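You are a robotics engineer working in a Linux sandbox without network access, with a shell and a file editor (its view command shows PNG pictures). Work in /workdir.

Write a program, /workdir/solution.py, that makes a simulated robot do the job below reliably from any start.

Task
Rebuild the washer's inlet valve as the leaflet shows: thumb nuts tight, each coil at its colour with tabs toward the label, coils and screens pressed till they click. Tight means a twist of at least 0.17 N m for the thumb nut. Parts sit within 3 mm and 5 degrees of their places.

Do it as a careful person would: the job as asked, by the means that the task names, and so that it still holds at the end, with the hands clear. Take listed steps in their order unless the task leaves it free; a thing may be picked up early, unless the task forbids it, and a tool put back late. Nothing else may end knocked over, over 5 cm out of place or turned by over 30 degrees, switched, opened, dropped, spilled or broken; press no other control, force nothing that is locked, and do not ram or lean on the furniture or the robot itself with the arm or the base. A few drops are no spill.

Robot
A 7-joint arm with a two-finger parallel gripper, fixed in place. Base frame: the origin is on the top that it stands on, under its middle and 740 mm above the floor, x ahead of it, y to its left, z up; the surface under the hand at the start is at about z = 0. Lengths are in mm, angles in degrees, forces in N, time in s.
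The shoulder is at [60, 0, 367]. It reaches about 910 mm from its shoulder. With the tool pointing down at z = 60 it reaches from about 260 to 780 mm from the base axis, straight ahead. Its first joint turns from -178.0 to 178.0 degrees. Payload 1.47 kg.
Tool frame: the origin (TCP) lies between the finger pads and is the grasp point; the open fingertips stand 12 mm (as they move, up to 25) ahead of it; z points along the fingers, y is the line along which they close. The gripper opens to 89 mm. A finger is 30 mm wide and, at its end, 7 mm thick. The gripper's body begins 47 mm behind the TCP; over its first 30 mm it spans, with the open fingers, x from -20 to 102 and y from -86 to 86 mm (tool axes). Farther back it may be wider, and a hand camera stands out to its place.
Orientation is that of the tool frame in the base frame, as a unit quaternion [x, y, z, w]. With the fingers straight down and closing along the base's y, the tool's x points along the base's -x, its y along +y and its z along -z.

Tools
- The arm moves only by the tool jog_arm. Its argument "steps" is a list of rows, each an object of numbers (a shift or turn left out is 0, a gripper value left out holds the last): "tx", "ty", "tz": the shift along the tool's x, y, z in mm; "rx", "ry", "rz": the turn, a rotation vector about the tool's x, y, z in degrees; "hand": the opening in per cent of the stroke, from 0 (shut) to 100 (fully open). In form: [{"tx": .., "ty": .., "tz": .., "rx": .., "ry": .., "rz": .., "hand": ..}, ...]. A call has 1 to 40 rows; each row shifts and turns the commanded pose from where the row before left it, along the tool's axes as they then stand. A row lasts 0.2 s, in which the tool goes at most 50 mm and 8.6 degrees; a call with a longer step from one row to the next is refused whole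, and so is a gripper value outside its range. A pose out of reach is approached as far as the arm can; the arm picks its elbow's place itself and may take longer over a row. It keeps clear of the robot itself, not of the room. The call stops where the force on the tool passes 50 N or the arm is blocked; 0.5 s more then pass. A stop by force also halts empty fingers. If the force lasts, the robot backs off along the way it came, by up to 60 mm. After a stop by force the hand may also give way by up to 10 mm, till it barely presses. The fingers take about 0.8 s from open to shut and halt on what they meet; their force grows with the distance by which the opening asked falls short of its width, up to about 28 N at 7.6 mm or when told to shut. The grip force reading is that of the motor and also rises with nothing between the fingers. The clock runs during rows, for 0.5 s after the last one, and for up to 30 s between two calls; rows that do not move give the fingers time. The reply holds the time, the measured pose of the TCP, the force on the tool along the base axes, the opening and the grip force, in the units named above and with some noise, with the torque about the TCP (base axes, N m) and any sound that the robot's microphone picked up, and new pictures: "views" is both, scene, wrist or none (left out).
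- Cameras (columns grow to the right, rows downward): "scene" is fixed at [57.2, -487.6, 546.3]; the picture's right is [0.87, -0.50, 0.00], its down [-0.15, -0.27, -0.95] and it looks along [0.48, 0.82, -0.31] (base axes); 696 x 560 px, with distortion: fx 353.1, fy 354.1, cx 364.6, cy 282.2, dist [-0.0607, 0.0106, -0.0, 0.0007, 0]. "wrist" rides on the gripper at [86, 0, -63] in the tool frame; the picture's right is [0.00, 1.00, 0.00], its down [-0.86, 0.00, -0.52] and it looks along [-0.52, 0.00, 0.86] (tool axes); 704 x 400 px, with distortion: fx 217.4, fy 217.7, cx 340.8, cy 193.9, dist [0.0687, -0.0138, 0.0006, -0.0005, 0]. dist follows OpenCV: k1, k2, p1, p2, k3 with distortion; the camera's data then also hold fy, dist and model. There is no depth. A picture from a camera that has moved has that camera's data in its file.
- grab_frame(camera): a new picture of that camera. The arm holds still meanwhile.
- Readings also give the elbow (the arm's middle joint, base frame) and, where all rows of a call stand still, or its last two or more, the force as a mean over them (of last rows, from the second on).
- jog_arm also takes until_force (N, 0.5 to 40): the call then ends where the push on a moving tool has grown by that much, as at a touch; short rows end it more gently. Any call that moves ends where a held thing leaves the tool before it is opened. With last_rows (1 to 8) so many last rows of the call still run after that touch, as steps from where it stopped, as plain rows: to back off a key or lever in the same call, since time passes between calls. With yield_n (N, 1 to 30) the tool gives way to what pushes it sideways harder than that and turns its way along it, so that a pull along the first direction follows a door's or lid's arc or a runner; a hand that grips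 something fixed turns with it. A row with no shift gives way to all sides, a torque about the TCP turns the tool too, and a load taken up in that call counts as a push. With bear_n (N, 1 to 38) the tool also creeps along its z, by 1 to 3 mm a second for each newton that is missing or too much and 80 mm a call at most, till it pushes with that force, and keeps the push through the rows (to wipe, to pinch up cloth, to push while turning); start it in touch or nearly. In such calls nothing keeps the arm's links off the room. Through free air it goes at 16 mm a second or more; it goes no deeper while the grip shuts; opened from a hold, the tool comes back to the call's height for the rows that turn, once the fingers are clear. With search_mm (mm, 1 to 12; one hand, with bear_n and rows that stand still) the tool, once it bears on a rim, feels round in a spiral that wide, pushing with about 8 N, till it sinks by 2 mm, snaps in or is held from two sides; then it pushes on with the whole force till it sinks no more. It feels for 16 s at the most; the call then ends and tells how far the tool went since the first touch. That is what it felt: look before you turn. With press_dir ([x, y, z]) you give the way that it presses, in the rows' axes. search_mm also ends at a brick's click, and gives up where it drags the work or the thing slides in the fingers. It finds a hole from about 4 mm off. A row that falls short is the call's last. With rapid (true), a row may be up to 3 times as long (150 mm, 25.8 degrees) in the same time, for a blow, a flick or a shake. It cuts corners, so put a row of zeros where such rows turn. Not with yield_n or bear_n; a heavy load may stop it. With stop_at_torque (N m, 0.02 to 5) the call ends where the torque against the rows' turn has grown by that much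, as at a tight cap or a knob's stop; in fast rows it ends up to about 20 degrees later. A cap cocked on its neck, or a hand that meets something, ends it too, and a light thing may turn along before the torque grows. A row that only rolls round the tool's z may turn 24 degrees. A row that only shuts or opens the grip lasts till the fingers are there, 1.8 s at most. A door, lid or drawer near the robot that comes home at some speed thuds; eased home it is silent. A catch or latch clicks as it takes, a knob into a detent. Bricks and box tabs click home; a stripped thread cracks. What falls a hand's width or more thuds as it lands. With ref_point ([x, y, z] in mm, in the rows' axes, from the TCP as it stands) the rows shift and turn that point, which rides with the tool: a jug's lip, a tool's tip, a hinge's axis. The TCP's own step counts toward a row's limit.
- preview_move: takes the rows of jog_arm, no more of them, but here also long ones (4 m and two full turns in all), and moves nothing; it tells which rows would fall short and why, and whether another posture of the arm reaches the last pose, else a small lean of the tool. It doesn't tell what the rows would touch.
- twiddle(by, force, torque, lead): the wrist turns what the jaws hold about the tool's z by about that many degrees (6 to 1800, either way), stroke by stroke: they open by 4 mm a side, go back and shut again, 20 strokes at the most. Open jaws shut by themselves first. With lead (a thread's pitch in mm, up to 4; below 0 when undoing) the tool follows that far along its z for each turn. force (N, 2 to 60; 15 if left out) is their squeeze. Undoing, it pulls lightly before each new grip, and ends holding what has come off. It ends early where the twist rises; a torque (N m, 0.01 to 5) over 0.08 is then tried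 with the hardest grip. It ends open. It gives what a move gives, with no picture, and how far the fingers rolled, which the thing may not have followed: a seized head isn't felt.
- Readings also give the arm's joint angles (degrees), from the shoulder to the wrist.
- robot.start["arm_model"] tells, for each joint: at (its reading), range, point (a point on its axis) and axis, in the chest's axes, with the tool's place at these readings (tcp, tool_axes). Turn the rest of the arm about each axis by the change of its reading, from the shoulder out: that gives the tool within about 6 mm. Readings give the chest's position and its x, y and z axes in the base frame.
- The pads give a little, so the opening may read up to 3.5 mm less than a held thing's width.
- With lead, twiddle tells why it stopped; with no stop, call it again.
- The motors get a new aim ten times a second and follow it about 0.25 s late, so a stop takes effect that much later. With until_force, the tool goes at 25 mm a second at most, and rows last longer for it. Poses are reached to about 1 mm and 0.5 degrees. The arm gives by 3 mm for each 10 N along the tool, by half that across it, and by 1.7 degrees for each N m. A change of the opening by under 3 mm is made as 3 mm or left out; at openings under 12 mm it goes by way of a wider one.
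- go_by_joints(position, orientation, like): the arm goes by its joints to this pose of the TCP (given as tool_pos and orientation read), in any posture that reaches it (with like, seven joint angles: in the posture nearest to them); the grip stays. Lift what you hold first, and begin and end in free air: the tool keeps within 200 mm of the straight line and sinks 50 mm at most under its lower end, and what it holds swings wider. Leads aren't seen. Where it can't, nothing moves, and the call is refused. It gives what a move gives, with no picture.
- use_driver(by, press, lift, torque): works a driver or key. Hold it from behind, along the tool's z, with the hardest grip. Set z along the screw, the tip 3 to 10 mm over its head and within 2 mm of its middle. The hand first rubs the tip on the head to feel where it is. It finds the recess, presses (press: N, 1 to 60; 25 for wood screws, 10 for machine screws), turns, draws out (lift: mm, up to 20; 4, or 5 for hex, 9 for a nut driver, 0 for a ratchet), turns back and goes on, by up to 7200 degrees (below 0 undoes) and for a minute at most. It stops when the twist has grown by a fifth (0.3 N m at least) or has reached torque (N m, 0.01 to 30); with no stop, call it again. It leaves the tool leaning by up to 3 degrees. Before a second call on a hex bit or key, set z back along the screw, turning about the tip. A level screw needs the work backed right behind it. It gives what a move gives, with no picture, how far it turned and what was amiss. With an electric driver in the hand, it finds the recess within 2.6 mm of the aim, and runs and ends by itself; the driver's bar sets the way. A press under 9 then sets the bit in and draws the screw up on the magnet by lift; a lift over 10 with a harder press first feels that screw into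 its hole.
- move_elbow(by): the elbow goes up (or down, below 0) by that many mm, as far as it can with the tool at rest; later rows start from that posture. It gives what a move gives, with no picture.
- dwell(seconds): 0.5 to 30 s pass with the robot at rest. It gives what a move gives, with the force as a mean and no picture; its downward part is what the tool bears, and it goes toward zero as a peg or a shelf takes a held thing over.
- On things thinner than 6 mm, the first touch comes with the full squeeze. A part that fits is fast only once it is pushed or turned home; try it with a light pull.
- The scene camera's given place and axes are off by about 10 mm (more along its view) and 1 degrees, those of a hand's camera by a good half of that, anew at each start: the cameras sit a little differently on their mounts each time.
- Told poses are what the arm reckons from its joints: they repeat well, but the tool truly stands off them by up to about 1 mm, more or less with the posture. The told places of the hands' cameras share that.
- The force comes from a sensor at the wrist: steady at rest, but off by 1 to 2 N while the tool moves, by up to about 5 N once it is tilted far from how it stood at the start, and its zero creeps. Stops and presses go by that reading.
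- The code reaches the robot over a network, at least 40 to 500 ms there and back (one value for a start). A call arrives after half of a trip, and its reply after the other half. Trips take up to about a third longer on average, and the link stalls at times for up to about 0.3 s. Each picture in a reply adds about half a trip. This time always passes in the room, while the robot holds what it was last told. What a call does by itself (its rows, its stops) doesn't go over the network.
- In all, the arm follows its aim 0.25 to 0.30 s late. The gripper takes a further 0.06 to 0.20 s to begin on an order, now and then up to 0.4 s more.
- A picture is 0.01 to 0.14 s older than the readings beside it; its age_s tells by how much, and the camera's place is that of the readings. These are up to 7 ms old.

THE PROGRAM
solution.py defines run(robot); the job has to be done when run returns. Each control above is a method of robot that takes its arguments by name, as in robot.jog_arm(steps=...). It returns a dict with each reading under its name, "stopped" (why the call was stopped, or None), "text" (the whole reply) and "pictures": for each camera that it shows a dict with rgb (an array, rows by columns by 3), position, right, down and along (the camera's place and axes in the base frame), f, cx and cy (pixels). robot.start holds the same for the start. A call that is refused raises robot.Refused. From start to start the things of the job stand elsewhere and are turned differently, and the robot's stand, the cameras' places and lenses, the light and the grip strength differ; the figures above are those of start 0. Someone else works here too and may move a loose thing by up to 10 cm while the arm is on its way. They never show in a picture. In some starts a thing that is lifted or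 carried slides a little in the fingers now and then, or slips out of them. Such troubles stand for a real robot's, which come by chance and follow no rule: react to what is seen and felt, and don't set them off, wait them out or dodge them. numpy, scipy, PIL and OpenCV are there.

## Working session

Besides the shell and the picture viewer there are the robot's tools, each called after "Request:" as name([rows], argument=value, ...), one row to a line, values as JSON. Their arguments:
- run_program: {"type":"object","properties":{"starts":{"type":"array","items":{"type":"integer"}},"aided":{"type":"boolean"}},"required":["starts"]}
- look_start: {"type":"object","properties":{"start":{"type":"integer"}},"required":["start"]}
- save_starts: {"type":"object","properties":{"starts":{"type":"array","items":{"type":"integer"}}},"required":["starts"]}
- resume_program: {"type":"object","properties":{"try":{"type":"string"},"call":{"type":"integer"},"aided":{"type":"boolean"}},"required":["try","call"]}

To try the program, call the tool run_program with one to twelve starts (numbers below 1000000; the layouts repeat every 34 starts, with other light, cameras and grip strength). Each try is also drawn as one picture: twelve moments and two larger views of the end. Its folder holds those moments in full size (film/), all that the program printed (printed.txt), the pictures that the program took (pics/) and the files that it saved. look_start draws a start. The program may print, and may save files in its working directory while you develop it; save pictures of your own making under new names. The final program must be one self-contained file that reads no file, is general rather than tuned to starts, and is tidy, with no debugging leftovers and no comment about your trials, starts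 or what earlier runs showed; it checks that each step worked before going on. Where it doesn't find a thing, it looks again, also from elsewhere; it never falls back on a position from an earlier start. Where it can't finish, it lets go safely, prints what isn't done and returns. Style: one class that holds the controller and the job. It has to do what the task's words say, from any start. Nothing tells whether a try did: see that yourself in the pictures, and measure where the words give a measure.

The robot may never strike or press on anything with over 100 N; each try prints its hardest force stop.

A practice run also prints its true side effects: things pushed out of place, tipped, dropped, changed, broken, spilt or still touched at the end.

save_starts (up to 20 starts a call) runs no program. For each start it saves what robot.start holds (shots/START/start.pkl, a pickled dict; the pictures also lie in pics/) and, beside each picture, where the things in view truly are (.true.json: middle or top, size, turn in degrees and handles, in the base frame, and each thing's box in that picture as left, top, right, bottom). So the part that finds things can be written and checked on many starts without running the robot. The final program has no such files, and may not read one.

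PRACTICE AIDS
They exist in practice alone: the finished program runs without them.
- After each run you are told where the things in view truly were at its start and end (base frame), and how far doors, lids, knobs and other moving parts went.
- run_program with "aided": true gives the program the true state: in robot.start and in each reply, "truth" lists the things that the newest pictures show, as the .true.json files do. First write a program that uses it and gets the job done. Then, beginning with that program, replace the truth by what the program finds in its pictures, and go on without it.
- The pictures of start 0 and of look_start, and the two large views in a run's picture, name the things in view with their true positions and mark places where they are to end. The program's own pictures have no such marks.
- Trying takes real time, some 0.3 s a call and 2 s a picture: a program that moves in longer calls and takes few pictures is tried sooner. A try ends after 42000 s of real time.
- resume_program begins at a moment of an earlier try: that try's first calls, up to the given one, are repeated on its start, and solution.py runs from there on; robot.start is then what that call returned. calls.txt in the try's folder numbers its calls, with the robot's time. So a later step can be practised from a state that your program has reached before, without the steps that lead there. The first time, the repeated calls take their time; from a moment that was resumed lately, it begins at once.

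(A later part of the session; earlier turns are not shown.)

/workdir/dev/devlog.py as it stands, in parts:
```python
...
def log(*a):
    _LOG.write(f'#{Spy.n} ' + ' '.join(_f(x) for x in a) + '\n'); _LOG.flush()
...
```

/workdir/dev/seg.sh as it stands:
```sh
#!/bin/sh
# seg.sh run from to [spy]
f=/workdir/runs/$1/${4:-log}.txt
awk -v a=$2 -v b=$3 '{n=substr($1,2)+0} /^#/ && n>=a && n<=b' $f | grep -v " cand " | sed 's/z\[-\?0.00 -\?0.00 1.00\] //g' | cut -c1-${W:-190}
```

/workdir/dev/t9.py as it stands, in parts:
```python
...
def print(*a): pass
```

Request:
run_program(starts=[214,215,216,217,218,219,220,221,222,223,224,225], aided=true)

```text
start 214: the program ran to its end; ended at 1430 s after 560 calls; force stops 0; side effects: none; picture: runs/030_start214/film.png
truly, at the start (base frame, mm): inlet valve body middle [465.0, 236.0, 23.0], turned -135.0 degrees; diaphragm middle [185.0, 151.0, 4.0], turned 6.0 degrees; guide tube middle [179.0, 206.0, 17.0], turned 6.0 degrees; diaphragm middle [240.0, 157.0, 4.0], turned 6.0 degrees; guide tube middle [234.0, 211.0, 17.0], turned 6.0 degrees; diaphragm middle [294.0, 162.0, 4.0], turned 6.0 degrees; guide tube middle [289.0, 217.0, 17.0], turned 6.0 degrees; retainer plate middle [713.0, 328.0, 9.0], turned 8.0 degrees; thumb nut middle [686.0, 269.0, 6.0], turned 8.0 degrees; thumb nut middle [755.0, 278.0, 6.0], turned 8.0 degrees; red coil middle [792.0, 227.0, 15.0], turned 8.0 degrees; yellow coil middle [663.0, 210.0, 15.0], turned 8.0 degrees; blue coil middle [728.0, 219.0, 15.0], turned 8.0 degrees; inlet screen middle [199.0, 263.0, 9.0], turned 6.0 degrees; inlet screen middle [258.0, 269.0, 9.0], turned 6.0 degrees; inlet valve leaflet middle [111.0, 451.0, 125.0], turned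 10.0 degrees
truly, at the end (base frame, mm): inlet valve body middle [465.0, 236.0, 23.0], turned -135.0 degrees; guide tube middle [433.0, 211.0, 56.0], turned 2.0 degrees; guide tube middle [462.0, 239.0, 56.0], turned -8.0 degrees; guide tube middle [490.0, 268.0, 56.0], turned -8.0 degrees; retainer plate middle [461.0, 239.0, 43.0], turned 45.0 degrees; thumb nut middle [517.0, 296.0, 50.0], turned -1.0 degrees; thumb nut middle [405.0, 182.0, 50.0], turned 12.0 degrees; red coil middle [490.0, 268.0, 66.0], turned -134.0 degrees; yellow coil middle [462.0, 239.0, 66.0], turned -134.0 degrees; blue coil middle [433.0, 211.0, 66.0], turned -134.0 degrees; inlet screen middle [476.0, 180.0, 46.0], turned -37.0 degrees; inlet screen middle [521.0, 226.0, 46.0], turned -8.0 degrees; diaphragm tray middle [234.0, 211.0, -3.0], turned 6.0 degrees; coil tray middle [721.0, 273.0, -1.0], turned 8.0 degrees; small red t-shirt middle [582.0, 487.0, 23.0], its own corners (two of the hem, then the upper outer ends) [[567.0, 517.0, 1.0], [563.0, 491.0, -7.0], [502.0, 420.0, -7.0], [678.0, 524.0, -6.0]], the middle of its top edge [603.0, 445.0, -6.0], 22% lying open; inlet valve leaflet middle [111.0, 451.0, 125.0], turned 10.0 degrees
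Trouble: the guide tube doesn't go in.

start 215: the program ran to its end; ended at 1185 s after 568 calls; force stops 0; side effects: none; picture: runs/030_start215/film.png
truly, at the start (base frame, mm): inlet valve body middle [398.0, 348.0, 22.0], turned 11.0 degrees; diaphragm middle [137.0, 272.0, 3.0], turned 13.0 degrees; guide tube middle [124.0, 326.0, 16.0], turned 13.0 degrees; diaphragm middle [190.0, 285.0, 3.0], turned 13.0 degrees; guide tube middle [178.0, 338.0, 16.0], turned 13.0 degrees; diaphragm middle [244.0, 297.0, 3.0], turned 13.0 degrees; guide tube middle [231.0, 351.0, 16.0], turned 13.0 degrees; retainer plate middle [631.0, 504.0, 8.0], turned 14.0 degrees; thumb nut middle [610.0, 442.0, 5.0], turned 14.0 degrees; thumb nut middle [678.0, 460.0, 5.0], turned 14.0 degrees; red coil middle [721.0, 414.0, 14.0], turned 14.0 degrees; yellow coil middle [595.0, 382.0, 14.0], turned 14.0 degrees; blue coil middle [658.0, 398.0, 14.0], turned 14.0 degrees; inlet screen middle [136.0, 385.0, 8.0], turned 13.0 degrees; inlet screen middle [194.0, 399.0, 8.0], turned 13.0 degrees
truly, at the end (base frame, mm): inlet valve body middle [397.0, 348.0, 22.0], turned 11.0 degrees; guide tube middle [438.0, 351.0, 55.0], turned -36.0 degrees; guide tube middle [399.0, 344.0, 55.0], turned -4.0 degrees; guide tube middle [360.0, 336.0, 55.0], turned 2.0 degrees; retainer plate middle [399.0, 344.0, 42.0], turned 11.0 degrees; thumb nut middle [477.0, 358.0, 49.0], turned 4.0 degrees; thumb nut middle [320.0, 328.0, 49.0], turned -2.0 degrees; red coil middle [360.0, 336.0, 65.0], turned 11.0 degrees; yellow coil middle [399.0, 344.0, 65.0], turned 11.0 degrees; blue coil middle [438.0, 351.0, 65.0], turned 12.0 degrees; inlet screen middle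 [420.0, 400.0, 45.0], turned 54.0 degrees; inlet screen middle [357.0, 388.0, 45.0], turned 25.0 degrees; coil tray middle [644.0, 451.0, -2.0], turned 14.0 degrees; diaphragm tray middle [178.0, 338.0, -4.0], turned 13.0 degrees; small red t-shirt middle [487.0, 656.0, 22.0], its own corners (two of the hem, then the upper outer ends) [[469.0, 685.0, 0.0], [468.0, 658.0, -8.0], [416.0, 580.0, -8.0], [578.0, 705.0, -7.0]], the middle of its top edge [513.0, 618.0, -7.0], 22% lying open

start 216: the program ran to its end; ended at 1202 s after 561 calls; force stops 0; side effects: none; picture: runs/030_start216/film.png
truly, at the start (base frame, mm): inlet valve body middle [458.0, 170.0, 27.0], turned -55.0 degrees; diaphragm middle [162.0, 143.0, 8.0], turned 5.0 degrees; guide tube middle [157.0, 197.0, 22.0], turned 5.0 degrees; diaphragm middle [217.0, 148.0, 8.0], turned 5.0 degrees; guide tube middle [212.0, 203.0, 22.0], turned 5.0 degrees; diaphragm middle [272.0, 153.0, 8.0], turned 5.0 degrees; guide tube middle [267.0, 208.0, 22.0], turned 5.0 degrees; retainer plate middle [700.0, 319.0, 14.0], turned -1.0 degrees; thumb nut middle [664.0, 265.0, 10.0], turned -1.0 degrees; thumb nut middle [734.0, 264.0, 10.0], turned -1.0 degrees; red coil middle [763.0, 208.0, 20.0], turned -1.0 degrees; yellow coil middle [633.0, 210.0, 20.0], turned -1.0 degrees; blue coil middle [698.0, 209.0, 20.0], turned -1.0 degrees; inlet screen middle [177.0, 254.0, 13.0], turned 5.0 degrees; inlet screen middle [236.0, 260.0, 13.0], turned 5.0 degrees; inlet valve leaflet middle [165.0, 422.0, 129.0], turned 9.0 degrees
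truly, at the end (base frame, mm): inlet valve body middle [458.0, 170.0, 27.0], turned -55.0 degrees; guide tube middle [478.0, 135.0, 61.0], turned 41.0 degrees; guide tube middle [455.0, 167.0, 61.0], turned -19.0 degrees; guide tube middle [431.0, 201.0, 61.0], turned -20.0 degrees; retainer plate middle [454.0, 168.0, 48.0], turned -55.0 degrees; thumb nut middle [500.0, 102.0, 54.0], turned -73.0 degrees; thumb nut middle [408.0, 233.0, 54.0], turned -80.0 degrees; red coil middle [431.0, 201.0, 71.0], turned -56.0 degrees; yellow coil middle [455.0, 167.0, 71.0], turned -56.0 degrees; blue coil middle [478.0, 135.0, 71.0], turned -55.0 degrees; inlet screen middle [515.0, 171.0, 50.0], turned 12.0 degrees; inlet screen middle [478.0, 223.0, 50.0], turned 10.0 degrees; coil tray middle [699.0, 264.0, 3.0], turned -1.0 degrees; diaphragm tray middle [212.0, 203.0, 1.0], turned 5.0 degrees; small red t-shirt middle [561.0, 476.0, 27.0], its own corners (two of the hem, then the upper outer ends) [[546.0, 507.0, 5.0], [542.0, 481.0, -2.0], [481.0, 410.0, -2.0], [658.0, 513.0, -2.0]], the middle of its top edge [582.0, 434.0, -2.0], 22% lying open; inlet valve leaflet middle [165.0, 422.0, 129.0], turned 9.0 degrees

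start 217: the program ran to its end; ended at 1356 s after 553 calls; force stops 0; side effects: none; picture: runs/030_start217/film.png
truly, at the start (base frame, mm): inlet valve body middle [485.0, 155.0, 26.0], turned -9.0 degrees; diaphragm middle [179.0, 156.0, 7.0], turned -6.0 degrees; guide tube middle [185.0, 211.0, 20.0], turned -6.0 degrees; diaphragm middle [234.0, 150.0, 7.0], turned -6.0 degrees; guide tube middle [240.0, 205.0, 20.0], turned -6.0 degrees; diaphragm middle [288.0, 145.0, 7.0], turned -6.0 degrees; guide tube middle [294.0, 199.0, 20.0], turned -6.0 degrees; retainer plate middle [728.0, 209.0, 12.0], turned -6.0 degrees; thumb nut middle [687.0, 158.0, 9.0], turned -6.0 degrees; thumb nut middle [757.0, 150.0, 9.0], turned -6.0 degrees; red coil middle [781.0, 93.0, 18.0], turned -6.0 degrees; yellow coil middle [651.0, 106.0, 18.0], turned -6.0 degrees; blue coil middle [716.0, 99.0, 18.0], turned -6.0 degrees; inlet screen middle [216.0, 263.0, 12.0], turned -6.0 degrees; inlet screen middle [275.0, 257.0, 12.0], turned -6.0 degrees
truly, at the end (base frame, mm): inlet valve body middle [485.0, 154.0, 26.0], turned -9.0 degrees; guide tube middle [525.0, 144.0, 59.0], turned -14.0 degrees; guide tube middle [485.0, 149.0, 59.0], turned -39.0 degrees; guide tube middle [445.0, 156.0, 59.0], turned -14.0 degrees; retainer plate middle [485.0, 150.0, 46.0], turned -9.0 degrees; thumb nut middle [564.0, 137.0, 53.0], turned -32.0 degrees; thumb nut middle [405.0, 161.0, 53.0], turned -16.0 degrees; red coil middle [445.0, 156.0, 69.0], turned -9.0 degrees; yellow coil middle [485.0, 149.0, 69.0], turned -8.0 degrees; blue coil middle [525.0, 144.0, 69.0], turned -8.0 degrees; inlet screen middle [524.0, 196.0, 49.0], turned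 -49.0 degrees; inlet screen middle [461.0, 206.0, 49.0], turned -15.0 degrees; coil tray middle [722.0, 154.0, 2.0], turned -6.0 degrees; small red t-shirt middle [636.0, 404.0, 26.0], its own corners (two of the hem, then the upper outer ends) [[628.0, 436.0, 4.0], [619.0, 412.0, -4.0], [544.0, 355.0, -4.0], [738.0, 420.0, -3.0]], the middle of its top edge [648.0, 358.0, -3.0], 22% lying open; diaphragm tray middle [240.0, 205.0, 0.0], turned -6.0 degrees; inlet valve leaflet middle [318.0, 471.0, 128.0], turned -7.0 degrees

start 218: the program ran to its end; ended at 1419 s after 567 calls; force stops 0; side effects: none; picture: runs/030_start218/film.png
truly, at the start (base frame, mm): inlet valve body middle [399.0, 229.0, 30.0], turned -92.0 degrees; diaphragm middle [155.0, 127.0, 11.0], turned 7.0 degrees; guide tube middle [149.0, 182.0, 24.0], turned 7.0 degrees; diaphragm middle [210.0, 134.0, 11.0], turned 7.0 degrees; guide tube middle [203.0, 188.0, 24.0], turned 7.0 degrees; diaphragm middle [264.0, 140.0, 11.0], turned 7.0 degrees; guide tube middle [258.0, 195.0, 24.0], turned 7.0 degrees; retainer plate middle [670.0, 297.0, 16.0], turned 11.0 degrees; thumb nut middle [646.0, 237.0, 13.0], turned 11.0 degrees; thumb nut middle [715.0, 249.0, 13.0], turned 11.0 degrees; red coil middle [754.0, 201.0, 22.0], turned 11.0 degrees; yellow coil middle [627.0, 177.0, 22.0], turned 11.0 degrees; blue coil middle [691.0, 189.0, 22.0], turned 11.0 degrees; inlet screen middle [167.0, 240.0, 16.0], turned 7.0 degrees; inlet screen middle [227.0, 246.0, 16.0], turned 7.0 degrees; diaphragm tray middle [203.0, 188.0, 4.0], turned 7.0 degrees
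truly, at the end (base frame, mm): inlet valve body middle [399.0, 229.0, 30.0], turned -92.0 degrees; guide tube middle [393.0, 189.0, 63.0], turned 4.0 degrees; guide tube middle [394.0, 229.0, 63.0], turned 39.0 degrees; guide tube middle [396.0, 269.0, 63.0], turned 3.0 degrees; retainer plate middle [395.0, 229.0, 50.0], turned 88.0 degrees; thumb nut middle [396.0, 309.0, 57.0], turned 20.0 degrees; thumb nut middle [391.0, 149.0, 57.0], turned 39.0 degrees; red coil middle [396.0, 269.0, 73.0], turned -92.0 degrees; yellow coil middle [394.0, 229.0, 73.0], turned -92.0 degrees; blue coil middle [393.0, 189.0, 73.0], turned -93.0 degrees; inlet screen middle [445.0, 195.0, 53.0], turned -24.0 degrees; inlet screen middle [447.0, 259.0, 53.0], turned -22.0 degrees; diaphragm tray middle [203.0, 188.0, 4.0], turned 7.0 degrees; inlet valve leaflet middle [204.0, 456.0, 132.0], turned 12.0 degrees; coil tray middle [681.0, 243.0, 6.0], turned 11.0 degrees; small red t-shirt middle [547.0, 468.0, 30.0], its own corners (two of the hem, then the upper outer ends) [[532.0, 499.0, 8.0], [529.0, 472.0, 1.0], [468.0, 400.0, 0.0], [643.0, 507.0, 1.0]], the middle of its top edge [569.0, 427.0, 1.0], 22% lying open
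Trouble: the diaphragm doesn't come free.

start 219: the program ran to its end; ended at 1164 s after 548 calls; force stops 0; side effects: none; picture: runs/030_start219/film.png
truly, at the start (base frame, mm): inlet valve body middle [286.0, -408.0, 27.0], turned -27.0 degrees; diaphragm middle [347.0, -696.0, 8.0], turned 90.0 degrees; guide tube middle [292.0, -695.0, 22.0], turned 90.0 degrees; diaphragm middle [347.0, -641.0, 8.0], turned 90.0 degrees; guide tube middle [292.0, -640.0, 22.0], turned 90.0 degrees; diaphragm middle [347.0, -586.0, 8.0], turned 90.0 degrees; guide tube middle [292.0, -585.0, 22.0], turned 90.0 degrees; retainer plate middle [242.0, -159.0, 14.0], turned 90.0 degrees; thumb nut middle [297.0, -194.0, 10.0], turned 90.0 degrees; thumb nut middle [298.0, -124.0, 10.0], turned 90.0 degrees; red coil middle [353.0, -94.0, 20.0], turned 90.0 degrees; yellow coil middle [352.0, -224.0, 20.0], turned 90.0 degrees; blue coil middle [352.0, -159.0, 20.0], turned 90.0 degrees; inlet screen middle [237.0, -670.0, 13.0], turned 90.0 degrees; inlet screen middle [237.0, -610.0, 13.0], turned 90.0 degrees; small red t-shirt middle [54.0, -266.0, 27.0], its own corners (two of the hem, then the upper outer ends) [[22.0, -278.0, 5.0], [48.0, -285.0, -2.0], [112.0, -353.0, -2.0], [27.0, -167.0, -2.0]], the middle of its top edge [98.0, -250.0, -2.0], 22% lying open
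truly, at the end (base frame, mm): inlet valve body middle [286.0, -408.0, 27.0], turned -27.0 degrees; guide tube middle [320.0, -431.0, 61.0], turned 123.0 degrees; guide tube middle [284.0, -413.0, 61.0], turned 92.0 degrees; guide tube middle [249.0, -395.0, 61.0], turned 92.0 degrees; retainer plate middle [284.0, -412.0, 48.0], turned 153.0 degrees; thumb nut middle [213.0, -376.0, 54.0], turned 49.0 degrees; thumb nut middle [355.0, -448.0, 54.0], turned 46.0 degrees; red coil middle [249.0, -395.0, 71.0], turned -28.0 degrees; yellow coil middle [284.0, -413.0, 71.0], turned -28.0 degrees; blue coil middle [320.0, -431.0, 71.0], turned -27.0 degrees; inlet screen middle [336.0, -380.0, 50.0], turned 122.0 degrees; inlet screen middle [279.0, -351.0, 50.0], turned 94.0 degrees; diaphragm tray middle [293.0, -641.0, 1.0], turned 90.0 degrees; coil tray middle [297.0, -159.0, 3.0], turned 90.0 degrees; small red t-shirt middle [54.0, -266.0, 27.0], its own corners (two of the hem, then the upper outer ends) [[22.0, -278.0, 5.0], [48.0, -285.0, -2.0], [112.0, -353.0, -2.0], [27.0, -167.0, -2.0]], the middle of its top edge [98.0, -250.0, -2.0], 22% lying open; inlet valve leaflet middle [45.0, -637.0, 129.0], turned 88.0 degrees
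Trouble: the red coil isn't where it was.
Trouble: the hand can't get at the red coil.

start 220: the program ran to its end; ended at 1194 s after 526 calls; force stops 0; side effects: none; picture: runs/030_start220/film.png
truly, at the start (base frame, mm): inlet valve body middle [482.0, 211.0, 27.0], turned -178.0 degrees; diaphragm middle [188.0, 176.0, 8.0], turned -4.0 degrees; guide tube middle [191.0, 231.0, 21.0], turned -4.0 degrees; diaphragm middle [243.0, 173.0, 8.0], turned -4.0 degrees; guide tube middle [246.0, 228.0, 21.0], turned -4.0 degrees; diaphragm middle [297.0, 169.0, 8.0], turned -4.0 degrees; guide tube middle [301.0, 224.0, 21.0], turned -4.0 degrees; retainer plate middle [740.0, 254.0, 13.0], turned -3.0 degrees; thumb nut middle [702.0, 201.0, 10.0], turned -3.0 degrees; thumb nut middle [772.0, 197.0, 10.0], turned -3.0 degrees; red coil middle [799.0, 141.0, 19.0], turned -3.0 degrees; yellow coil middle [669.0, 148.0, 19.0], turned -3.0 degrees; blue coil middle [734.0, 144.0, 19.0], turned -3.0 degrees; inlet screen middle [220.0, 284.0, 13.0], turned -4.0 degrees; inlet screen middle [280.0, 281.0, 13.0], turned -4.0 degrees; diaphragm tray middle [246.0, 228.0, 1.0], turned -4.0 degrees
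truly, at the end (base frame, mm): inlet valve body middle [482.0, 211.0, 27.0], turned -178.0 degrees; guide tube middle [442.0, 215.0, 60.0], turned -29.0 degrees; guide tube middle [482.0, 216.0, 60.0], turned -31.0 degrees; guide tube middle [522.0, 217.0, 60.0], turned -33.0 degrees; retainer plate middle [481.0, 215.0, 47.0], turned 2.0 degrees; thumb nut middle [402.0, 213.0, 54.0], turned -18.0 degrees; thumb nut middle [562.0, 218.0, 54.0], turned -24.0 degrees; red coil middle [522.0, 217.0, 70.0], turned -179.0 degrees; yellow coil middle [482.0, 216.0, 70.0], turned -179.0 degrees; blue coil middle [442.0, 215.0, 70.0], turned -178.0 degrees; inlet screen middle [452.0, 163.0, 50.0], turned -33.0 degrees; inlet screen middle [516.0, 165.0, 50.0], turned -18.0 degrees; diaphragm tray middle [246.0, 228.0, 1.0], turned -4.0 degrees; small red t-shirt middle [634.0, 442.0, 27.0], its own corners (two of the hem, then the upper outer ends) [[625.0, 475.0, 5.0], [617.0, 450.0, -2.0], [544.0, 390.0, -3.0], [736.0, 463.0, -2.0]], the middle of its top edge [648.0, 398.0, -2.0], 22% lying open; inlet valve leaflet middle [255.0, 499.0, 129.0], turned -1.0 degrees; coil tray middle [737.0, 199.0, 3.0], turned -3.0 degrees

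start 221: the program ran to its end; ended at 1197 s after 557 calls; force stops 0; side effects: none; picture: runs/030_start221/film.png
truly, at the start (base frame, mm): inlet valve body middle [465.0, -302.0, 29.0], turned 34.0 degrees; diaphragm middle [755.0, -238.0, 10.0], turned -179.0 degrees; guide tube middle [756.0, -293.0, 24.0], turned -179.0 degrees; diaphragm middle [700.0, -239.0, 10.0], turned -179.0 degrees; guide tube middle [701.0, -294.0, 24.0], turned -179.0 degrees; diaphragm middle [645.0, -239.0, 10.0], turned -179.0 degrees; guide tube middle [646.0, -294.0, 24.0], turned -179.0 degrees; retainer plate middle [216.0, -353.0, 16.0], turned -179.0 degrees; thumb nut middle [251.0, -298.0, 12.0], turned -179.0 degrees; thumb nut middle [181.0, -298.0, 12.0], turned -179.0 degrees; red coil middle [150.0, -244.0, 22.0], turned -179.0 degrees; yellow coil middle [280.0, -242.0, 22.0], turned -179.0 degrees; blue coil middle [215.0, -243.0, 22.0], turned -179.0 degrees; inlet screen middle [731.0, -348.0, 15.0], turned -179.0 degrees; inlet screen middle [671.0, -349.0, 15.0], turned -179.0 degrees; coil tray middle [216.0, -298.0, 5.0], turned -179.0 degrees
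truly, at the end (base frame, mm): inlet valve body middle [465.0, -301.0, 29.0], turned 34.0 degrees; guide tube middle [501.0, -284.0, 63.0], turned 155.0 degrees; guide tube middle [468.0, -306.0, 63.0], turned 155.0 degrees; guide tube middle [435.0, -328.0, 63.0], turned 155.0 degrees; retainer plate middle [468.0, -305.0, 50.0], turned -146.0 degrees; thumb nut middle [401.0, -350.0, 56.0], turned -138.0 degrees; thumb nut middle [534.0, -261.0, 56.0], turned -128.0 degrees; red coil middle [435.0, -328.0, 73.0], turned 34.0 degrees; yellow coil middle [468.0, -306.0, 73.0], turned 35.0 degrees; blue coil middle [501.0, -284.0, 73.0], turned 35.0 degrees; inlet screen middle [412.0, -280.0, 52.0], turned -178.0 degrees; inlet screen middle [465.0, -244.0, 52.0], turned -179.0 degrees; diaphragm tray middle [701.0, -294.0, 3.0], turned -180.0 degrees; coil tray middle [216.0, -298.0, 5.0], turned -179.0 degrees; small red t-shirt middle [329.0, -536.0, 29.0], its own corners (two of the hem, then the upper outer ends) [[341.0, -568.0, 7.0], [347.0, -542.0, 0.0], [415.0, -477.0, 0.0], [230.0, -564.0, 0.0]], the middle of its top edge [312.0, -493.0, 0.0], 22% lying open; inlet valve leaflet middle [708.0, -566.0, 131.0], turned -176.0 degrees
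Trouble: the guide tube isn't where it was.

start 222: the program ran to its end; ended at 1181 s after 545 calls; force stops 0; side effects: none; picture: runs/030_start222/film.png
truly, at the start (base frame, mm): inlet valve body middle [436.0, 254.0, 26.0], turned 77.0 degrees; diaphragm middle [158.0, 121.0, 7.0], turned 14.0 degrees; guide tube middle [144.0, 175.0, 20.0], turned 14.0 degrees; diaphragm middle [211.0, 135.0, 7.0], turned 14.0 degrees; guide tube middle [198.0, 188.0, 20.0], turned 14.0 degrees; diaphragm middle [264.0, 148.0, 7.0], turned 14.0 degrees; guide tube middle [251.0, 202.0, 20.0], turned 14.0 degrees; retainer plate middle [654.0, 360.0, 12.0], turned 14.0 degrees; thumb nut middle [634.0, 298.0, 9.0], turned 14.0 degrees; thumb nut middle [702.0, 316.0, 9.0], turned 14.0 degrees; red coil middle [744.0, 270.0, 18.0], turned 14.0 degrees; yellow coil middle [618.0, 238.0, 18.0], turned 14.0 degrees; blue coil middle [681.0, 254.0, 18.0], turned 14.0 degrees; inlet screen middle [155.0, 234.0, 12.0], turned 14.0 degrees; inlet screen middle [213.0, 249.0, 12.0], turned 14.0 degrees; diaphragm tray middle [198.0, 188.0, 0.0], turned 14.0 degrees
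truly, at the end (base frame, mm): inlet valve body middle [435.0, 253.0, 26.0], turned 77.0 degrees; guide tube middle [441.0, 252.0, 59.0], turned 38.0 degrees; guide tube middle [432.0, 213.0, 59.0], turned 3.0 degrees; guide tube middle [450.0, 291.0, 59.0], turned 2.0 degrees; retainer plate middle [441.0, 251.0, 46.0], turned 78.0 degrees; thumb nut middle [423.0, 174.0, 53.0], turned 11.0 degrees; thumb nut middle [458.0, 330.0, 53.0], turned 15.0 degrees; red coil middle [432.0, 213.0, 69.0], turned 77.0 degrees; yellow coil middle [441.0, 252.0, 69.0], turned 78.0 degrees; blue coil middle [450.0, 291.0, 69.0], turned 78.0 degrees; inlet screen middle [396.0, 295.0, 49.0], turned 3.0 degrees; inlet screen middle [383.0, 232.0, 49.0], turned 1.0 degrees; small red t-shirt middle [501.0, 512.0, 26.0], its own corners (two of the hem, then the upper outer ends) [[482.0, 540.0, 4.0], [482.0, 513.0, -4.0], [432.0, 434.0, -4.0], [591.0, 562.0, -3.0]], the middle of its top edge [528.0, 473.0, -3.0], 22% lying open; coil tray middle [668.0, 307.0, 2.0], turned 14.0 degrees; diaphragm tray middle [198.0, 188.0, 0.0], turned 14.0 degrees; inlet valve leaflet middle [87.0, 448.0, 128.0], turned 13.0 degrees
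Trouble: the thumb nut isn't in the fingers.

start 223: the program ran to its end; ended at 1307 s after 540 calls; force stops 0; side effects: none; picture: runs/030_start223/film.png
truly, at the start (base frame, mm): inlet valve body middle [424.0, 300.0, 30.0], turned -115.0 degrees; diaphragm middle [139.0, 240.0, 11.0], turned 5.0 degrees; guide tube middle [134.0, 295.0, 24.0], turned 5.0 degrees; diaphragm middle [194.0, 245.0, 11.0], turned 5.0 degrees; guide tube middle [189.0, 300.0, 24.0], turned 5.0 degrees; diaphragm middle [248.0, 250.0, 11.0], turned 5.0 degrees; guide tube middle [244.0, 304.0, 24.0], turned 5.0 degrees; retainer plate middle [664.0, 408.0, 16.0], turned 10.0 degrees; thumb nut middle [639.0, 348.0, 13.0], turned 10.0 degrees; thumb nut middle [708.0, 360.0, 13.0], turned 10.0 degrees; red coil middle [746.0, 311.0, 22.0], turned 10.0 degrees; yellow coil middle [618.0, 289.0, 22.0], turned 10.0 degrees; blue coil middle [682.0, 300.0, 22.0], turned 10.0 degrees; inlet screen middle [154.0, 352.0, 16.0], turned 5.0 degrees; inlet screen middle [214.0, 357.0, 16.0], turned 5.0 degrees; diaphragm tray middle [189.0, 300.0, 4.0], turned 5.0 degrees
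truly, at the end (base frame, mm): inlet valve body middle [424.0, 300.0, 30.0], turned -115.0 degrees; guide tube middle [437.0, 339.0, 63.0], turned -24.0 degrees; guide tube middle [403.0, 266.0, 63.0], turned -21.0 degrees; guide tube middle [420.0, 302.0, 63.0], turned -20.0 degrees; retainer plate middle [419.0, 301.0, 50.0], turned 64.0 degrees; thumb nut middle [454.0, 374.0, 57.0], turned -9.0 degrees; thumb nut middle [385.0, 230.0, 57.0], turned -9.0 degrees; red coil middle [437.0, 339.0, 73.0], turned -115.0 degrees; yellow coil middle [420.0, 302.0, 73.0], turned -115.0 degrees; blue coil middle [403.0, 266.0, 73.0], turned -117.0 degrees; inlet screen middle [453.0, 251.0, 53.0], turned -20.0 degrees; inlet screen middle [480.0, 309.0, 53.0], turned -20.0 degrees; diaphragm tray middle [189.0, 300.0, 4.0], turned 5.0 degrees; coil tray middle [673.0, 354.0, 6.0], turned 10.0 degrees; small red t-shirt middle [541.0, 570.0, 30.0], its own corners (two of the hem, then the upper outer ends) [[527.0, 601.0, 8.0], [522.0, 575.0, 1.0], [460.0, 504.0, 0.0], [638.0, 606.0, 1.0]], the middle of its top edge [561.0, 528.0, 1.0], 22% lying open; inlet valve leaflet middle [159.0, 546.0, 132.0], turned 9.0 degrees

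start 224: the program ran to its end; ended at 1381 s after 592 calls; force stops 0; side effects: none; picture: runs/030_start224/film.png
truly, at the start (base frame, mm): inlet valve body middle [330.0, -390.0, 30.0], turned 105.0 degrees; diaphragm middle [352.0, -686.0, 11.0], turned 92.0 degrees; guide tube middle [297.0, -689.0, 24.0], turned 92.0 degrees; diaphragm middle [350.0, -632.0, 11.0], turned 92.0 degrees; guide tube middle [295.0, -634.0, 24.0], turned 92.0 degrees; diaphragm middle [347.0, -577.0, 11.0], turned 92.0 degrees; guide tube middle [292.0, -579.0, 24.0], turned 92.0 degrees; retainer plate middle [219.0, -152.0, 16.0], turned 92.0 degrees; thumb nut middle [275.0, -184.0, 13.0], turned 92.0 degrees; thumb nut middle [272.0, -114.0, 13.0], turned 92.0 degrees; red coil middle [326.0, -82.0, 22.0], turned 92.0 degrees; yellow coil middle [332.0, -212.0, 22.0], turned 92.0 degrees; blue coil middle [329.0, -147.0, 22.0], turned 92.0 degrees; inlet screen middle [241.0, -666.0, 16.0], turned 92.0 degrees; inlet screen middle [238.0, -606.0, 16.0], turned 92.0 degrees; coil tray middle [274.0, -149.0, 6.0], turned 92.0 degrees
truly, at the end (base frame, mm): inlet valve body middle [330.0, -390.0, 30.0], turned 105.0 degrees; guide tube middle [325.0, -351.0, 63.0], turned 107.0 degrees; guide tube middle [335.0, -389.0, 63.0], turned 106.0 degrees; guide tube middle [345.0, -428.0, 63.0], turned 108.0 degrees; retainer plate middle [335.0, -390.0, 50.0], turned 105.0 degrees; thumb nut middle [355.0, -466.0, 57.0], turned 57.0 degrees; thumb nut middle [314.0, -312.0, 57.0], turned 57.0 degrees; red coil middle [345.0, -428.0, 73.0], turned 103.0 degrees; yellow coil middle [335.0, -389.0, 73.0], turned 104.0 degrees; blue coil middle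 [325.0, -351.0, 73.0], turned 105.0 degrees; inlet screen middle [276.0, -371.0, 53.0], turned 103.0 degrees; inlet screen middle [293.0, -433.0, 53.0], turned 108.0 degrees; coil tray middle [274.0, -149.0, 6.0], turned 92.0 degrees; small red t-shirt middle [40.0, -271.0, 30.0], its own corners (two of the hem, then the upper outer ends) [[8.0, -284.0, 8.0], [34.0, -289.0, 0.0], [102.0, -354.0, 0.0], [8.0, -172.0, 1.0]], the middle of its top edge [83.0, -252.0, 1.0], 22% lying open; diaphragm tray middle [295.0, -634.0, 4.0], turned 92.0 degrees
Trouble: the retainer plate doesn't go in.
Trouble: the retainer plate doesn't go in.

start 225: the program ran to its end; ended at 1167 s after 542 calls; force stops 0; side effects: none; picture: runs/030_start225/film.png
truly, at the start (base frame, mm): inlet valve body middle [481.0, -132.0, 23.0], turned -145.0 degrees; diaphragm middle [246.0, 53.0, 4.0], turned -38.0 degrees; guide tube middle [279.0, 97.0, 17.0], turned -38.0 degrees; diaphragm middle [289.0, 19.0, 4.0], turned -38.0 degrees; guide tube middle [323.0, 63.0, 17.0], turned -38.0 degrees; diaphragm middle [333.0, -14.0, 4.0], turned -38.0 degrees; guide tube middle [366.0, 29.0, 17.0], turned -38.0 degrees; retainer plate middle [740.0, -190.0, 9.0], turned -38.0 degrees; thumb nut middle [679.0, -212.0, 6.0], turned -38.0 degrees; thumb nut middle [734.0, -255.0, 6.0], turned -38.0 degrees; red coil middle [724.0, -317.0, 15.0], turned -38.0 degrees; yellow coil middle [621.0, -238.0, 15.0], turned -38.0 degrees; blue coil middle [673.0, -277.0, 15.0], turned -38.0 degrees; inlet screen middle [333.0, 125.0, 9.0], turned -38.0 degrees; inlet screen middle [380.0, 88.0, 9.0], turned -38.0 degrees; inlet valve leaflet middle [476.0, 232.0, 125.0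], turned -39.0 degrees
truly, at the end (base frame, mm): inlet valve body middle [481.0, -132.0, 23.0], turned -145.0 degrees; guide tube middle [446.0, -151.0, 56.0], turned -62.0 degrees; guide tube middle [479.0, -128.0, 56.0], turned -92.0 degrees; guide tube middle [512.0, -105.0, 56.0], turned -61.0 degrees; retainer plate middle [478.0, -128.0, 43.0], turned 35.0 degrees; thumb nut middle [413.0, -174.0, 50.0], turned -19.0 degrees; thumb nut middle [543.0, -82.0, 50.0], turned -25.0 degrees; red coil middle [512.0, -105.0, 66.0], turned -144.0 degrees; yellow coil middle [479.0, -128.0, 66.0], turned -144.0 degrees; blue coil middle [446.0, -151.0, 66.0], turned -145.0 degrees; inlet screen middle [482.0, -189.0, 46.0], turned -31.0 degrees; inlet screen middle [534.0, -152.0, 46.0], turned -66.0 degrees; diaphragm tray middle [323.0, 63.0, -3.0], turned -38.0 degrees; coil tray middle [706.0, -234.0, -1.0], turned -38.0 degrees; inlet valve leaflet middle [476.0, 232.0, 125.0], turned -39.0 degrees; small red t-shirt middle [765.0, 24.0, 23.0], its own corners (two of the hem, then the upper outer ends) [[775.0, 56.0, 1.0], [754.0, 40.0, -6.0], [661.0, 30.0, -7.0], [860.0, -16.0, -6.0]], the middle of its top edge [751.0, -21.0, -6.0], 22% lying open
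```

```bash
cd /workdir/dev; for s in 214 218 219 224; do echo "== $s"; grep -n -i "trouble" ../runs/030_start$s/log.txt | cut -c1-150; done
```

```text
== 214
145:#233 TROUBLE the guide tube doesn't go in
== 218
81:#144 TROUBLE the diaphragm doesn't come free
== 219
251:#413 TROUBLE the red coil isn't where it was
258:#424 TROUBLE the hand can't get at the red coil
== 224
173:#262 TROUBLE the retainer plate doesn't go in
202:#297 TROUBLE the retainer plate doesn't go in
```

```bash
cd /workdir/dev; W=170 ./seg.sh 030_start214 208 234; echo; W=170 ./seg.sh 030_start224 238 335
```

```text
#210 seat guide tube 0.51 (1.00, 1.00, 1.00) 0.91 0.37
#210       TRUE guide tube [462.0, 240.0, 56.0] y-9.0 t0 [36.0, 76.0]
#210 ===== guide tube 40.00 46.08
#210 grip [179.78 207.29 39.04] -160.01 [0.00 0.00 -1.00]
#216 sight 0.70 <guide tube [179.76 206.88 -1.76] t0 yaw-0.0> False
#218 sighted <guide tube [180.10 207.04 -1.55] t0 yaw-0.0>
#218       TRUE guide tube [179.0, 206.0, 17.0] y6.0 t0 [-3.0, 37.0]
#220 sighted <guide tube [180.04 206.98 -1.63] t0 yaw-0.0>
#220       TRUE guide tube [179.0, 206.0, 17.0] y6.0 t0 [-3.0, 37.0]
#227 held (0.17, [0.18 0.03 -0.00], [0.01 -0.00 0.00]) (0.52, [1.28 -0.06 0.75], [0.01 -3.19 0.00]) 0.15
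#227       TRUE guide tube [433.0, 211.0, 117.0] y21.0 t0 [97.0, 137.0]
#227 valve 0.78 [0.02 0.15 0.00] -0.07
#229 held (0.20, [-0.03 0.05 0.00], [0.00 0.01 0.00]) (0.52, [1.53 -0.08 0.77], [0.01 -3.28 0.00]) 0.20
#229       TRUE guide tube [434.0, 211.0, 71.0] y21.0 t0 [51.0, 91.0]
#229 valve 0.78 [0.09 -0.01 0.00] 0.02
#231 lower [0.32 -0.22 3.73] (-0.30, -0.80, 0.70) None
#231 height 3.73
#232 search
#232 height 4.23
#233 search
#233 height 3.73
#233 TROUBLE the guide tube doesn't go in
#234 ===== guide tube 40.00 47.42

#239 grip [221.17 -191.63 37.78] -267.60 [0.00 0.00 -1.00]
#245 sight 0.52 <retainer plate [220.49 -191.58 12.24] t0 yaw92.9> False
#247 sighted <retainer plate [220.55 -191.30 11.92] t0 yaw92.5>
#247       TRUE retainer plate [219.0, -152.0, 16.0] y92.0 t0 [12.0, 20.0]
#249 sighted <retainer plate [220.49 -190.99 11.76] t0 yaw92.4>
#249       TRUE retainer plate [219.0, -152.0, 16.0] y92.0 t0 [12.0, 20.0]
#256 held (0.53, [-0.62 0.17 0.00], [-0.00 -0.08 0.15]) (0.54, [-2.90 0.14 0.97], [0.01 2.91 -0.06]) 0.51
#256       TRUE retainer plate [325.0, -351.0, 112.0] y104.0 t0 [108.0, 116.0]
#256 valve 0.73 [0.04 0.18 -0.00] -0.14
#258 held (0.51, [-0.54 0.08 0.00], [-0.01 -0.15 0.14]) (0.50, [-1.97 0.08 0.86], [-0.00 -0.38 0.13]) 0.50
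#258       TRUE retainer plate [325.0, -351.0, 98.0] y104.0 t0 [94.0, 102.0]
#258 valve 0.72 [0.01 -0.02 -0.00] 0.03
#260 lower [0.10 -0.54 36.12] (0.10, 0.30, 0.50) None
#260 height 36.12
#261 search
#261 height 35.12
#262 search
#262 height 34.82
#262 TROUBLE the retainer plate doesn't go in
#263 ===== retainer plate 0.00 56.06
#267 set down <retainer plate [220.61 -190.78 28.76] t1 yaw92.7>
#274 grip [220.85 -193.22 37.78] -267.62 [0.00 0.00 -1.00]
#280 sight 0.51 <retainer plate [220.72 -193.19 12.24] t0 yaw92.5> False
#282 sighted <retainer plate [220.60 -192.86 12.01] t0 yaw92.3>
#282       TRUE retainer plate [219.0, -153.0, 16.0] y92.0 t0 [12.0, 20.0]
#284 sighted <retainer plate [220.50 -192.92 12.23] t0 yaw92.3>
#284       TRUE retainer plate [219.0, -153.0, 16.0] y92.0 t0 [12.0, 20.0]
#291 held (0.36, [-0.33 0.12 -0.00], [0.00 -0.06 -0.13]) (0.51, [-0.87 -0.06 1.45], [0.01 4.06 -0.02]) 0.35
#291       TRUE retainer plate [325.0, -351.0, 107.0] y105.0 t4 [97.0, 118.0]
#291 SLID
#291 valve 0.71 [0.32 0.22 0.00] 0.01
#293 held (0.49, [0.13 0.11 0.00], [0.01 -0.01 -0.06]) (0.55, [1.24 0.06 -0.91], [0.02 0.11 -0.04]) 0.48
#293       TRUE retainer plate [325.0, -351.0, 97.0] y105.0 t0 [93.0, 101.0]
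#293 valve 0.72 [-0.36 -0.30 -0.00] -0.04
#295 lower [0.43 -0.28 36.38] (0.40, 0.40, 0.30) None
#295 height 36.38
#296 search
#296 height 35.38
#297 search
#297 height 35.18
#297 TROUBLE the retainer plate doesn't go in
#298 ===== retainer plate 0.00 65.10
#302 set down <retainer plate [220.81 -193.85 11.94] t0 yaw92.4>
#309 grip [219.92 -156.52 38.24] -267.29 [-0.00 0.05 -1.00]
#315 sight 0.81 <retainer plate [219.26 -155.52 12.24] t0 yaw92.5> False
#317 sighted <retainer plate [219.20 -155.57 12.56] t0 yaw92.5>
#317       TRUE retainer plate [219.0, -156.0, 16.0] y93.0 t0 [12.0, 20.0]
#319 sighted <retainer plate [219.11 -155.65 12.66] t0 yaw92.5>
#319       TRUE retainer plate [219.0, -156.0, 16.0] y93.0 t0 [12.0, 20.0]
#326 held (0.76, [0.03 0.28 0.00], [0.02 -0.15 -0.07]) (0.75, [0.05 0.26 -0.13], [0.02 -0.12 -0.05]) 0.73
#326       TRUE retainer plate [335.0, -389.0, 111.0] y104.0 t0 [107.0, 115.0]
#326 valve 0.71 [-0.10 -0.04 -0.00] 0.01
#328 held (0.75, [0.29 -0.32 0.00], [0.02 -0.25 -0.06]) (0.74, [0.29 -0.33 -0.25], [0.03 -0.16 -0.04]) 0.69
#328       TRUE retainer plate [335.0, -389.0, 96.0] y104.0 t0 [92.0, 100.0]
#328 valve 0.72 [0.27 -0.14 0.00] 0.05
#330 lower [0.41 -1.07 0.53] (0.30, 0.00, -0.70) None
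#330 height 0.53
#334 seat retainer plate 0.77 [] 0.78 3.80
#334       TRUE retainer plate [336.0, -390.0, 50.0] y105.0 t0 [46.0, 54.0]
#334 ===== thumb nut -80.00 74.33
#334 grip [275.75 -183.90 37.22] -220.43 [0.00 0.00 -1.00]
```

```bash
cd /workdir/dev; W=200 ./seg.sh 030_start218 141 146 spy; echo; W=170 ./seg.sh 030_start219 413 435;  W=200 ./seg.sh 030_start219 418 426 spy
```

```text
#141 289.5 jog_arm n=1 hand=19 -> [156.2, 127.7, 40.3] F[0.2, 0.0, -0.4] T[0.0, 0.05, -0.02] w16.4 g0.2  
#142 291.9 jog_arm until_force=3 n=10 tx=2.16 tz=6.66 -> [155.9, 127.6, 36.4] F[0.1, 0.1, 0.1] T[-0.02, 0.03, -0.02] w16.4 g0.0 stopped in row 7: force 
#143 293.4 jog_arm n=1 hand=3 -> [155.8, 127.5, 36.9] F[-0.1, 0.2, -0.2] T[-0.02, 0.01, -0.02] w11.5 g20.2  
#144 294.5 jog_arm until_force=7 n=4 tz=-20.0 -> [155.8, 127.4, 36.9] F[0.0, 0.1, -0.4] T[-0.02, 0.03, -0.02] w11.5 g20.7 stopped in row 1: force 
#145 295.6 jog_arm views=wrist n=1 -> [155.8, 127.4, 36.8] F[0.1, 0.1, -0.5] T[-0.02, 0.04, -0.02] w11.5 g20.6  
#146 298.6 jog_arm until_force=7 n=9 tz=-45.0 -> [169.6, 124.9, 79.6] F[0.1, 0.2, -0.8] T[-0.03, 0.05, -0.02] w11.5 g20.3  

#413 sight 0.33 <red coil [365.37 -78.07 15.47] t90 yaw89.3> False
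#413 TROUBLE the red coil isn't where it was
#414 ===== red coil -40.00 68.42
#419 grip [340.11 -78.32 41.78] -187.25 [0.10 -0.01 -0.99]
#424 sight 0.69 <red coil [326.74 -77.79 1.23] t0 yaw93.6> False
#424 TROUBLE the hand can't get at the red coil
#425 ===== red coil -40.00 82.13
#430 grip [327.15 -77.12 36.08] -269.11 [0.00 0.00 -1.00]
#418 932.0 jog_arm n=1 tz=0.48 -> [450.8, -86.9, 146.8] F[0.1, 0.2, 0.2] T[-0.02, 0.02, 0.01] w43.7 g0.1  
#419 932.8 jog_arm views=wrist n=1 -> [450.9, -87.0, 146.8] F[0.1, 0.2, 0.2] T[-0.02, 0.03, 0.01] w43.7 g0.0  
#420 946.0 go_by_joints p=[328.70 -76.87 151.17] -> [328.2, -76.7, 151.1] F[0.2, 0.2, -0.2] T[-0.03, 0.04, -0.01] w43.7 g0.1   J[-15.4, -18.5, -0.9, 172.3, 2.4, 20.1, -11.1]
#421 946.8 jog_arm n=1 hand=49 -> [328.2, -76.7, 151.0] F[0.2, 0.2, -0.1] T[-0.03, 0.03, 0.0] w43.7 g0.0  
#422 None preview_move n=8 tz=110.0 -> None FNone TNone wNone gNone  {'every row is in reach': ''}
#423 948.2 jog_arm n=4 tz=65.0 -> [335.8, -77.6, 86.7] F[0.5, -0.3, 0.3] T[0.04, 0.08, 0.01] w43.7 g0.1  
#424 949.0 jog_arm views=wrist n=1 -> [335.5, -77.6, 86.7] F[0.5, -0.3, 0.3] T[0.05, 0.07, 0.01] w43.7 g0.1  
#425 951.7 jog_arm views=wrist n=1 -> [335.5, -77.6, 86.7] F[0.5, -0.3, 0.3] T[0.04, 0.08, 0.01] w43.7 g0.0  
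#426 954.2 jog_arm until_force=7 n=9 tz=-45.0 -> [330.4, -77.5, 131.2] F[0.5, 0.0, 0.2] T[0.01, 0.07, -0.01] w43.7 g0.0  
```

```bash
cd /workdir/dev; W=330 ./seg.sh 030_start214 230 234 spy;  W=170 ./seg.sh 030_start214 234 275; grep -n "diaphragm" ../runs/030_start214/log.txt | grep "seat\|TRUE" | tail -4 | cut -c1-150; grep -n "match_askew" -B8 -A3 p2_find.py | head -50
```

```text
#230 449.1 jog_arm until_force=6 n=1 tx=0.07 ty=0.07 -> [434.4, 211.6, 97.9] F[-0.5, -0.4, 0.4] T[0.05, -0.07, 0.0] w10.3 g23.8  
#231 452.7 jog_arm until_force=4 n=16 tx=-0.04 ty=-0.05 tz=23.0 -> [434.4, 211.6, 82.7] F[-0.3, -0.8, 0.7] T[0.11, -0.02, 0.0] w10.3 g24.0 stopped in row 13: force 
#232 460.6 jog_arm bear_n=6 search_mm=3 press_dir=[-0.0006844558475944977, -0.0044209443489363915, 0.9999899933355614] n=3 -> [432.1, 209.3, 83.2] F[-0.2, 0.5, 0.5] T[0.08, 0.0, 0.0] w10.6 g23.1 stopped in row 3: it sank and bears again, or is held from two sides; the commanded pose is now the measured one {'the tool went since 
#233 478.2 jog_arm bear_n=6 search_mm=3 press_dir=[-0.02842593129250749, 0.0033496351575787488, 0.9995902892557853] n=3 -> [434.3, 213.4, 82.7] F[-4.4, -8.0, 8.8] T[-0.17, 0.14, 0.0] w10.6 g22.9  {'the tool went since the first touch': [1.9, 4.0, -0.6]}
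#234 479.4 jog_arm views=wrist n=1 -> [434.3, 213.4, 82.7] F[-4.6, -7.9, 8.8] T[-0.16, 0.1, 0.0] w10.6 g23.1  
#234 ===== guide tube 40.00 47.42
#239 set down <guide tube [289.75 217.61 3.27] t0 yaw10.0>
#246 grip [288.88 217.82 39.04] -136.41 [0.00 0.00 -1.00]
#251 sight 0.74 <guide tube [289.31 217.92 -1.76] t0 yaw-0.0> False
#253 sighted <guide tube [289.73 218.10 -1.01] t0 yaw-0.0>
#253       TRUE guide tube [288.0, 217.0, 17.0] y16.0 t0 [-3.0, 37.0]
#255 sighted <guide tube [289.67 218.04 -1.18] t0 yaw-0.0>
#255       TRUE guide tube [288.0, 217.0, 17.0] y16.0 t0 [-3.0, 37.0]
#262 held (0.45, [-0.13 -0.03 0.00], [-0.01 -0.06 -0.00]) (0.45, [-0.57 -0.07 0.41], [-0.00 -0.31 0.00]) 0.45
#262       TRUE guide tube [433.0, 211.0, 120.0] y1.0 t0 [100.0, 140.0]
#262 valve 0.77 [-0.03 -0.11 0.00] 0.00
#264 held (0.45, [-0.42 -0.07 0.00], [-0.00 -0.05 -0.00]) (0.45, [-0.46 -0.06 -0.27], [-0.00 -0.77 0.00]) 0.40
#264       TRUE guide tube [433.0, 211.0, 74.0] y1.0 t0 [54.0, 94.0]
#264 valve 0.77 [0.18 -0.19 0.00] -0.03
#266 lower [0.47 0.45 0.48] (-0.40, -0.50, 0.60) None
#266 height 0.48
#270 seat guide tube 0.51 (1.00, 1.00, 1.00) 0.99 0.54
#270       TRUE guide tube [433.0, 211.0, 56.0] y1.0 t0 [36.0, 76.0]
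#270 ===== retainer plate 0.00 63.35
#275 grip [711.65 328.11 32.64] -172.92 [0.10 0.01 -0.99]
83:#152       TRUE diaphragm [433.0, 211.0, 107.0] y-9.0 t0 [100.0, 114.0]
86:#154       TRUE diaphragm [433.0, 211.0, 56.0] y-9.0 t0 [50.0, 63.0]
90:#160 seat diaphragm 0.74 (0.50, 0.89) 0.29 0.96
91:#160       TRUE diaphragm [434.0, 211.0, 39.0] y-9.0 t0 [32.0, 45.0]
111-    ways = HANDLING[kind].ways
112-    for _, peak in sorted(peaks, key=lambda item: -item[0])[:12]:
113-        for yaws in np.arange(0, 360 / ways, 6 / ways).reshape(4, -1) if ways else [[0]]:
114-            part = best_shift(view, [spun(peak, Z * yaw) for yaw in yaws], grid(spread(1, 1), spread(1, 1), [0]))
115-            part = fit([view], part, [2, 2, 0], [0, 0, 3 * (ways > 0)], others, reaches=(2, 1.5))
116-            if in_full_view(view, part, others):
117-                found.append((likeness(view, part, others), part))
118-                if kind == "retainer plate":
119:                    part = match_askew(view, part)
120-                    found.append((likeness(view, part, others) - 0.1, part))
121-    return found
122-
123-
124:def match_askew(view, plate):
125-    """The plate fitted to a picture in case it lies off its rests, or with one end on something."""
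126-    sight = plate.p - view.p
127-    guesses = [spun(plate, plate.R[:, 1] * pitch) for pitch in spread(12, 3)]
```

```bash
cd /workdir/dev; cat > hs.py <<'EOF'
import glob,re,collections,numpy as np
D=collections.defaultdict(list)
for f in sorted(glob.glob('../runs/0[23]*/log.txt')):
    if int(f.split('/')[2][:3])<21: continue
    kind=None; L=open(f).read().split('\n')
    for i,l in enumerate(L):
        m=re.match(r'#\d+ ===== (.*?) -?\d',l)
        if m: kind=m.group(1)
        m=re.match(r'#(\d+) held \(([-\d.]+), .*?\) \(([-\d.]+), (\[.*?\]), (\[.*?\])\)',l)
        if m and kind in('diaphragm','guide tube','screen'):
            h=next((x for x in L[i:i+12] if ' height ' in x),'')
            D[kind].append((float(m.group(3))-float(m.group(2)),f.split('/')[2],m.group(1),m.group(2),m.group(3),m.group(4),m.group(5),h))
for k,v in D.items():
    print(k,len(v),np.percentile([x[0] for x in v],[50,90,97,99]).round(2))
    for x in sorted(v)[::-1][:10]: print('   %.2f'%x[0],*x[1:])
EOF
python3 hs.py
```

```text
diaphragm 305 [0.05 0.12 0.18 0.3 ]
   0.55 023_start163 150 -0.01 0.54 [-2.12 0.09 4.20] [0.00 -2.32 0.00] #154 height 3.22
   0.53 030_start225 150 0.02 0.55 [5.41 0.00 5.13] [0.00 -5.49 0.00] #152 height 7.87
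   0.44 023_start163 152 -0.04 0.40 [-1.34 0.07 3.48] [0.00 -2.85 0.00] #154 height 3.22
   0.30 025_start183 120 0.18 0.48 [10.10 0.07 7.79] [0.00 16.91 -0.00] #122 height 3.66
   0.25 023_start168 158 0.27 0.52 [-4.48 0.02 3.20] [-0.00 -1.17 0.00] #160 height 2.90
   0.24 030_start216 158 0.27 0.51 [-0.65 -0.05 0.07] [-0.00 4.89 0.00] #160 height 2.53
   0.22 030_start216 156 0.46 0.68 [1.98 -0.01 -2.58] [-0.00 7.34 0.00] #160 height 2.53
   0.22 024_start178 114 0.47 0.69 [-0.95 0.01 3.51] [0.00 11.98 0.00] #118 height 5.81
   0.19 024_start174 148 0.27 0.46 [9.03 -0.02 8.71] [-0.00 16.27 0.00] 
   0.18 030_start220 118 0.30 0.48 [-6.66 0.01 5.91] [0.00 -4.50 0.00] #122 height 3.52
guide tube 256 [0.01 0.07 0.11 0.16]
   0.35 030_start214 227 0.17 0.52 [1.28 -0.06 0.75] [0.01 -3.19 0.00] #231 height 3.73
   0.32 030_start214 229 0.20 0.52 [1.53 -0.08 0.77] [0.01 -3.28 0.00] #231 height 3.73
   0.18 025_start182 205 0.29 0.47 [1.32 -0.15 -3.85] [-0.00 -12.03 -0.00] #207 height 0.81
   0.15 025_start182 203 0.28 0.43 [2.78 -0.07 -6.12] [0.00 -13.83 0.00] #207 height 0.81
   0.13 025_start183 244 0.32 0.45 [-3.15 -0.11 6.70] [-0.00 3.45 0.00] #248 height 1.84
   0.13 023_start161 238 0.26 0.39 [0.55 -0.02 -2.65] [-0.01 -10.78 -0.00] #242 height 2.49
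   0.12 030_start216 183 0.30 0.42 [2.40 -0.02 -5.29] [0.01 -11.43 0.00] #185 height 0.77
   0.12 023_start160 228 0.29 0.41 [0.15 -0.07 -1.62] [-0.01 -9.36 -0.00] #230 height 0.30
   0.10 025_start179 271 0.22 0.32 [-3.18 0.06 2.66] [0.01 -4.34 0.00] #275 height 0.03
   0.10 030_start220 173 0.38 0.48 [-5.79 -0.13 6.52] [0.00 -8.81 0.00] #175 height 8.14
screen 250 [0.02 0.07 0.13 0.22]
   0.34 025_start182 1033 0.21 0.55 [-2.89 -0.02 5.90] [-0.00 -0.61 0.00] #1037 height 4.40
   0.22 024_start178 469 0.34 0.56 [-2.45 0.03 4.49] [-0.00 -2.71 -0.00] #473 height 4.10
   0.22 025_start182 1035 0.26 0.48 [5.13 -0.04 2.42] [0.00 -15.08 -0.00] #1037 height 4.40
   0.21 025_start183 905 0.17 0.38 [-0.77 0.01 -1.56] [-0.00 -1.09 0.00] #915 height 1.20
   0.20 023_start166 389 0.46 0.66 [2.05 0.12 -1.21] [0.01 -4.93 0.00] #393 height 6.09
   0.19 025_start183 913 0.21 0.40 [-1.72 -0.07 -0.41] [-0.00 -0.91 -0.00] #915 height 1.20
   0.17 024_start178 471 0.28 0.45 [3.10 0.02 8.67] [0.00 -8.15 0.00] #473 height 4.10
   0.14 023_start166 391 0.42 0.56 [2.03 0.18 -1.80] [0.01 -7.39 0.00] #393 height 6.09
   0.11 025_start183 867 0.29 0.40 [2.17 -0.12 8.60] [-0.01 -6.48 -0.00] #869 height 1.10
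   0.10 030_start222 382 0.26 0.36 [1.49 -0.11 8.04] [-0.00 -13.56 -0.00] #384 height 1.40
```

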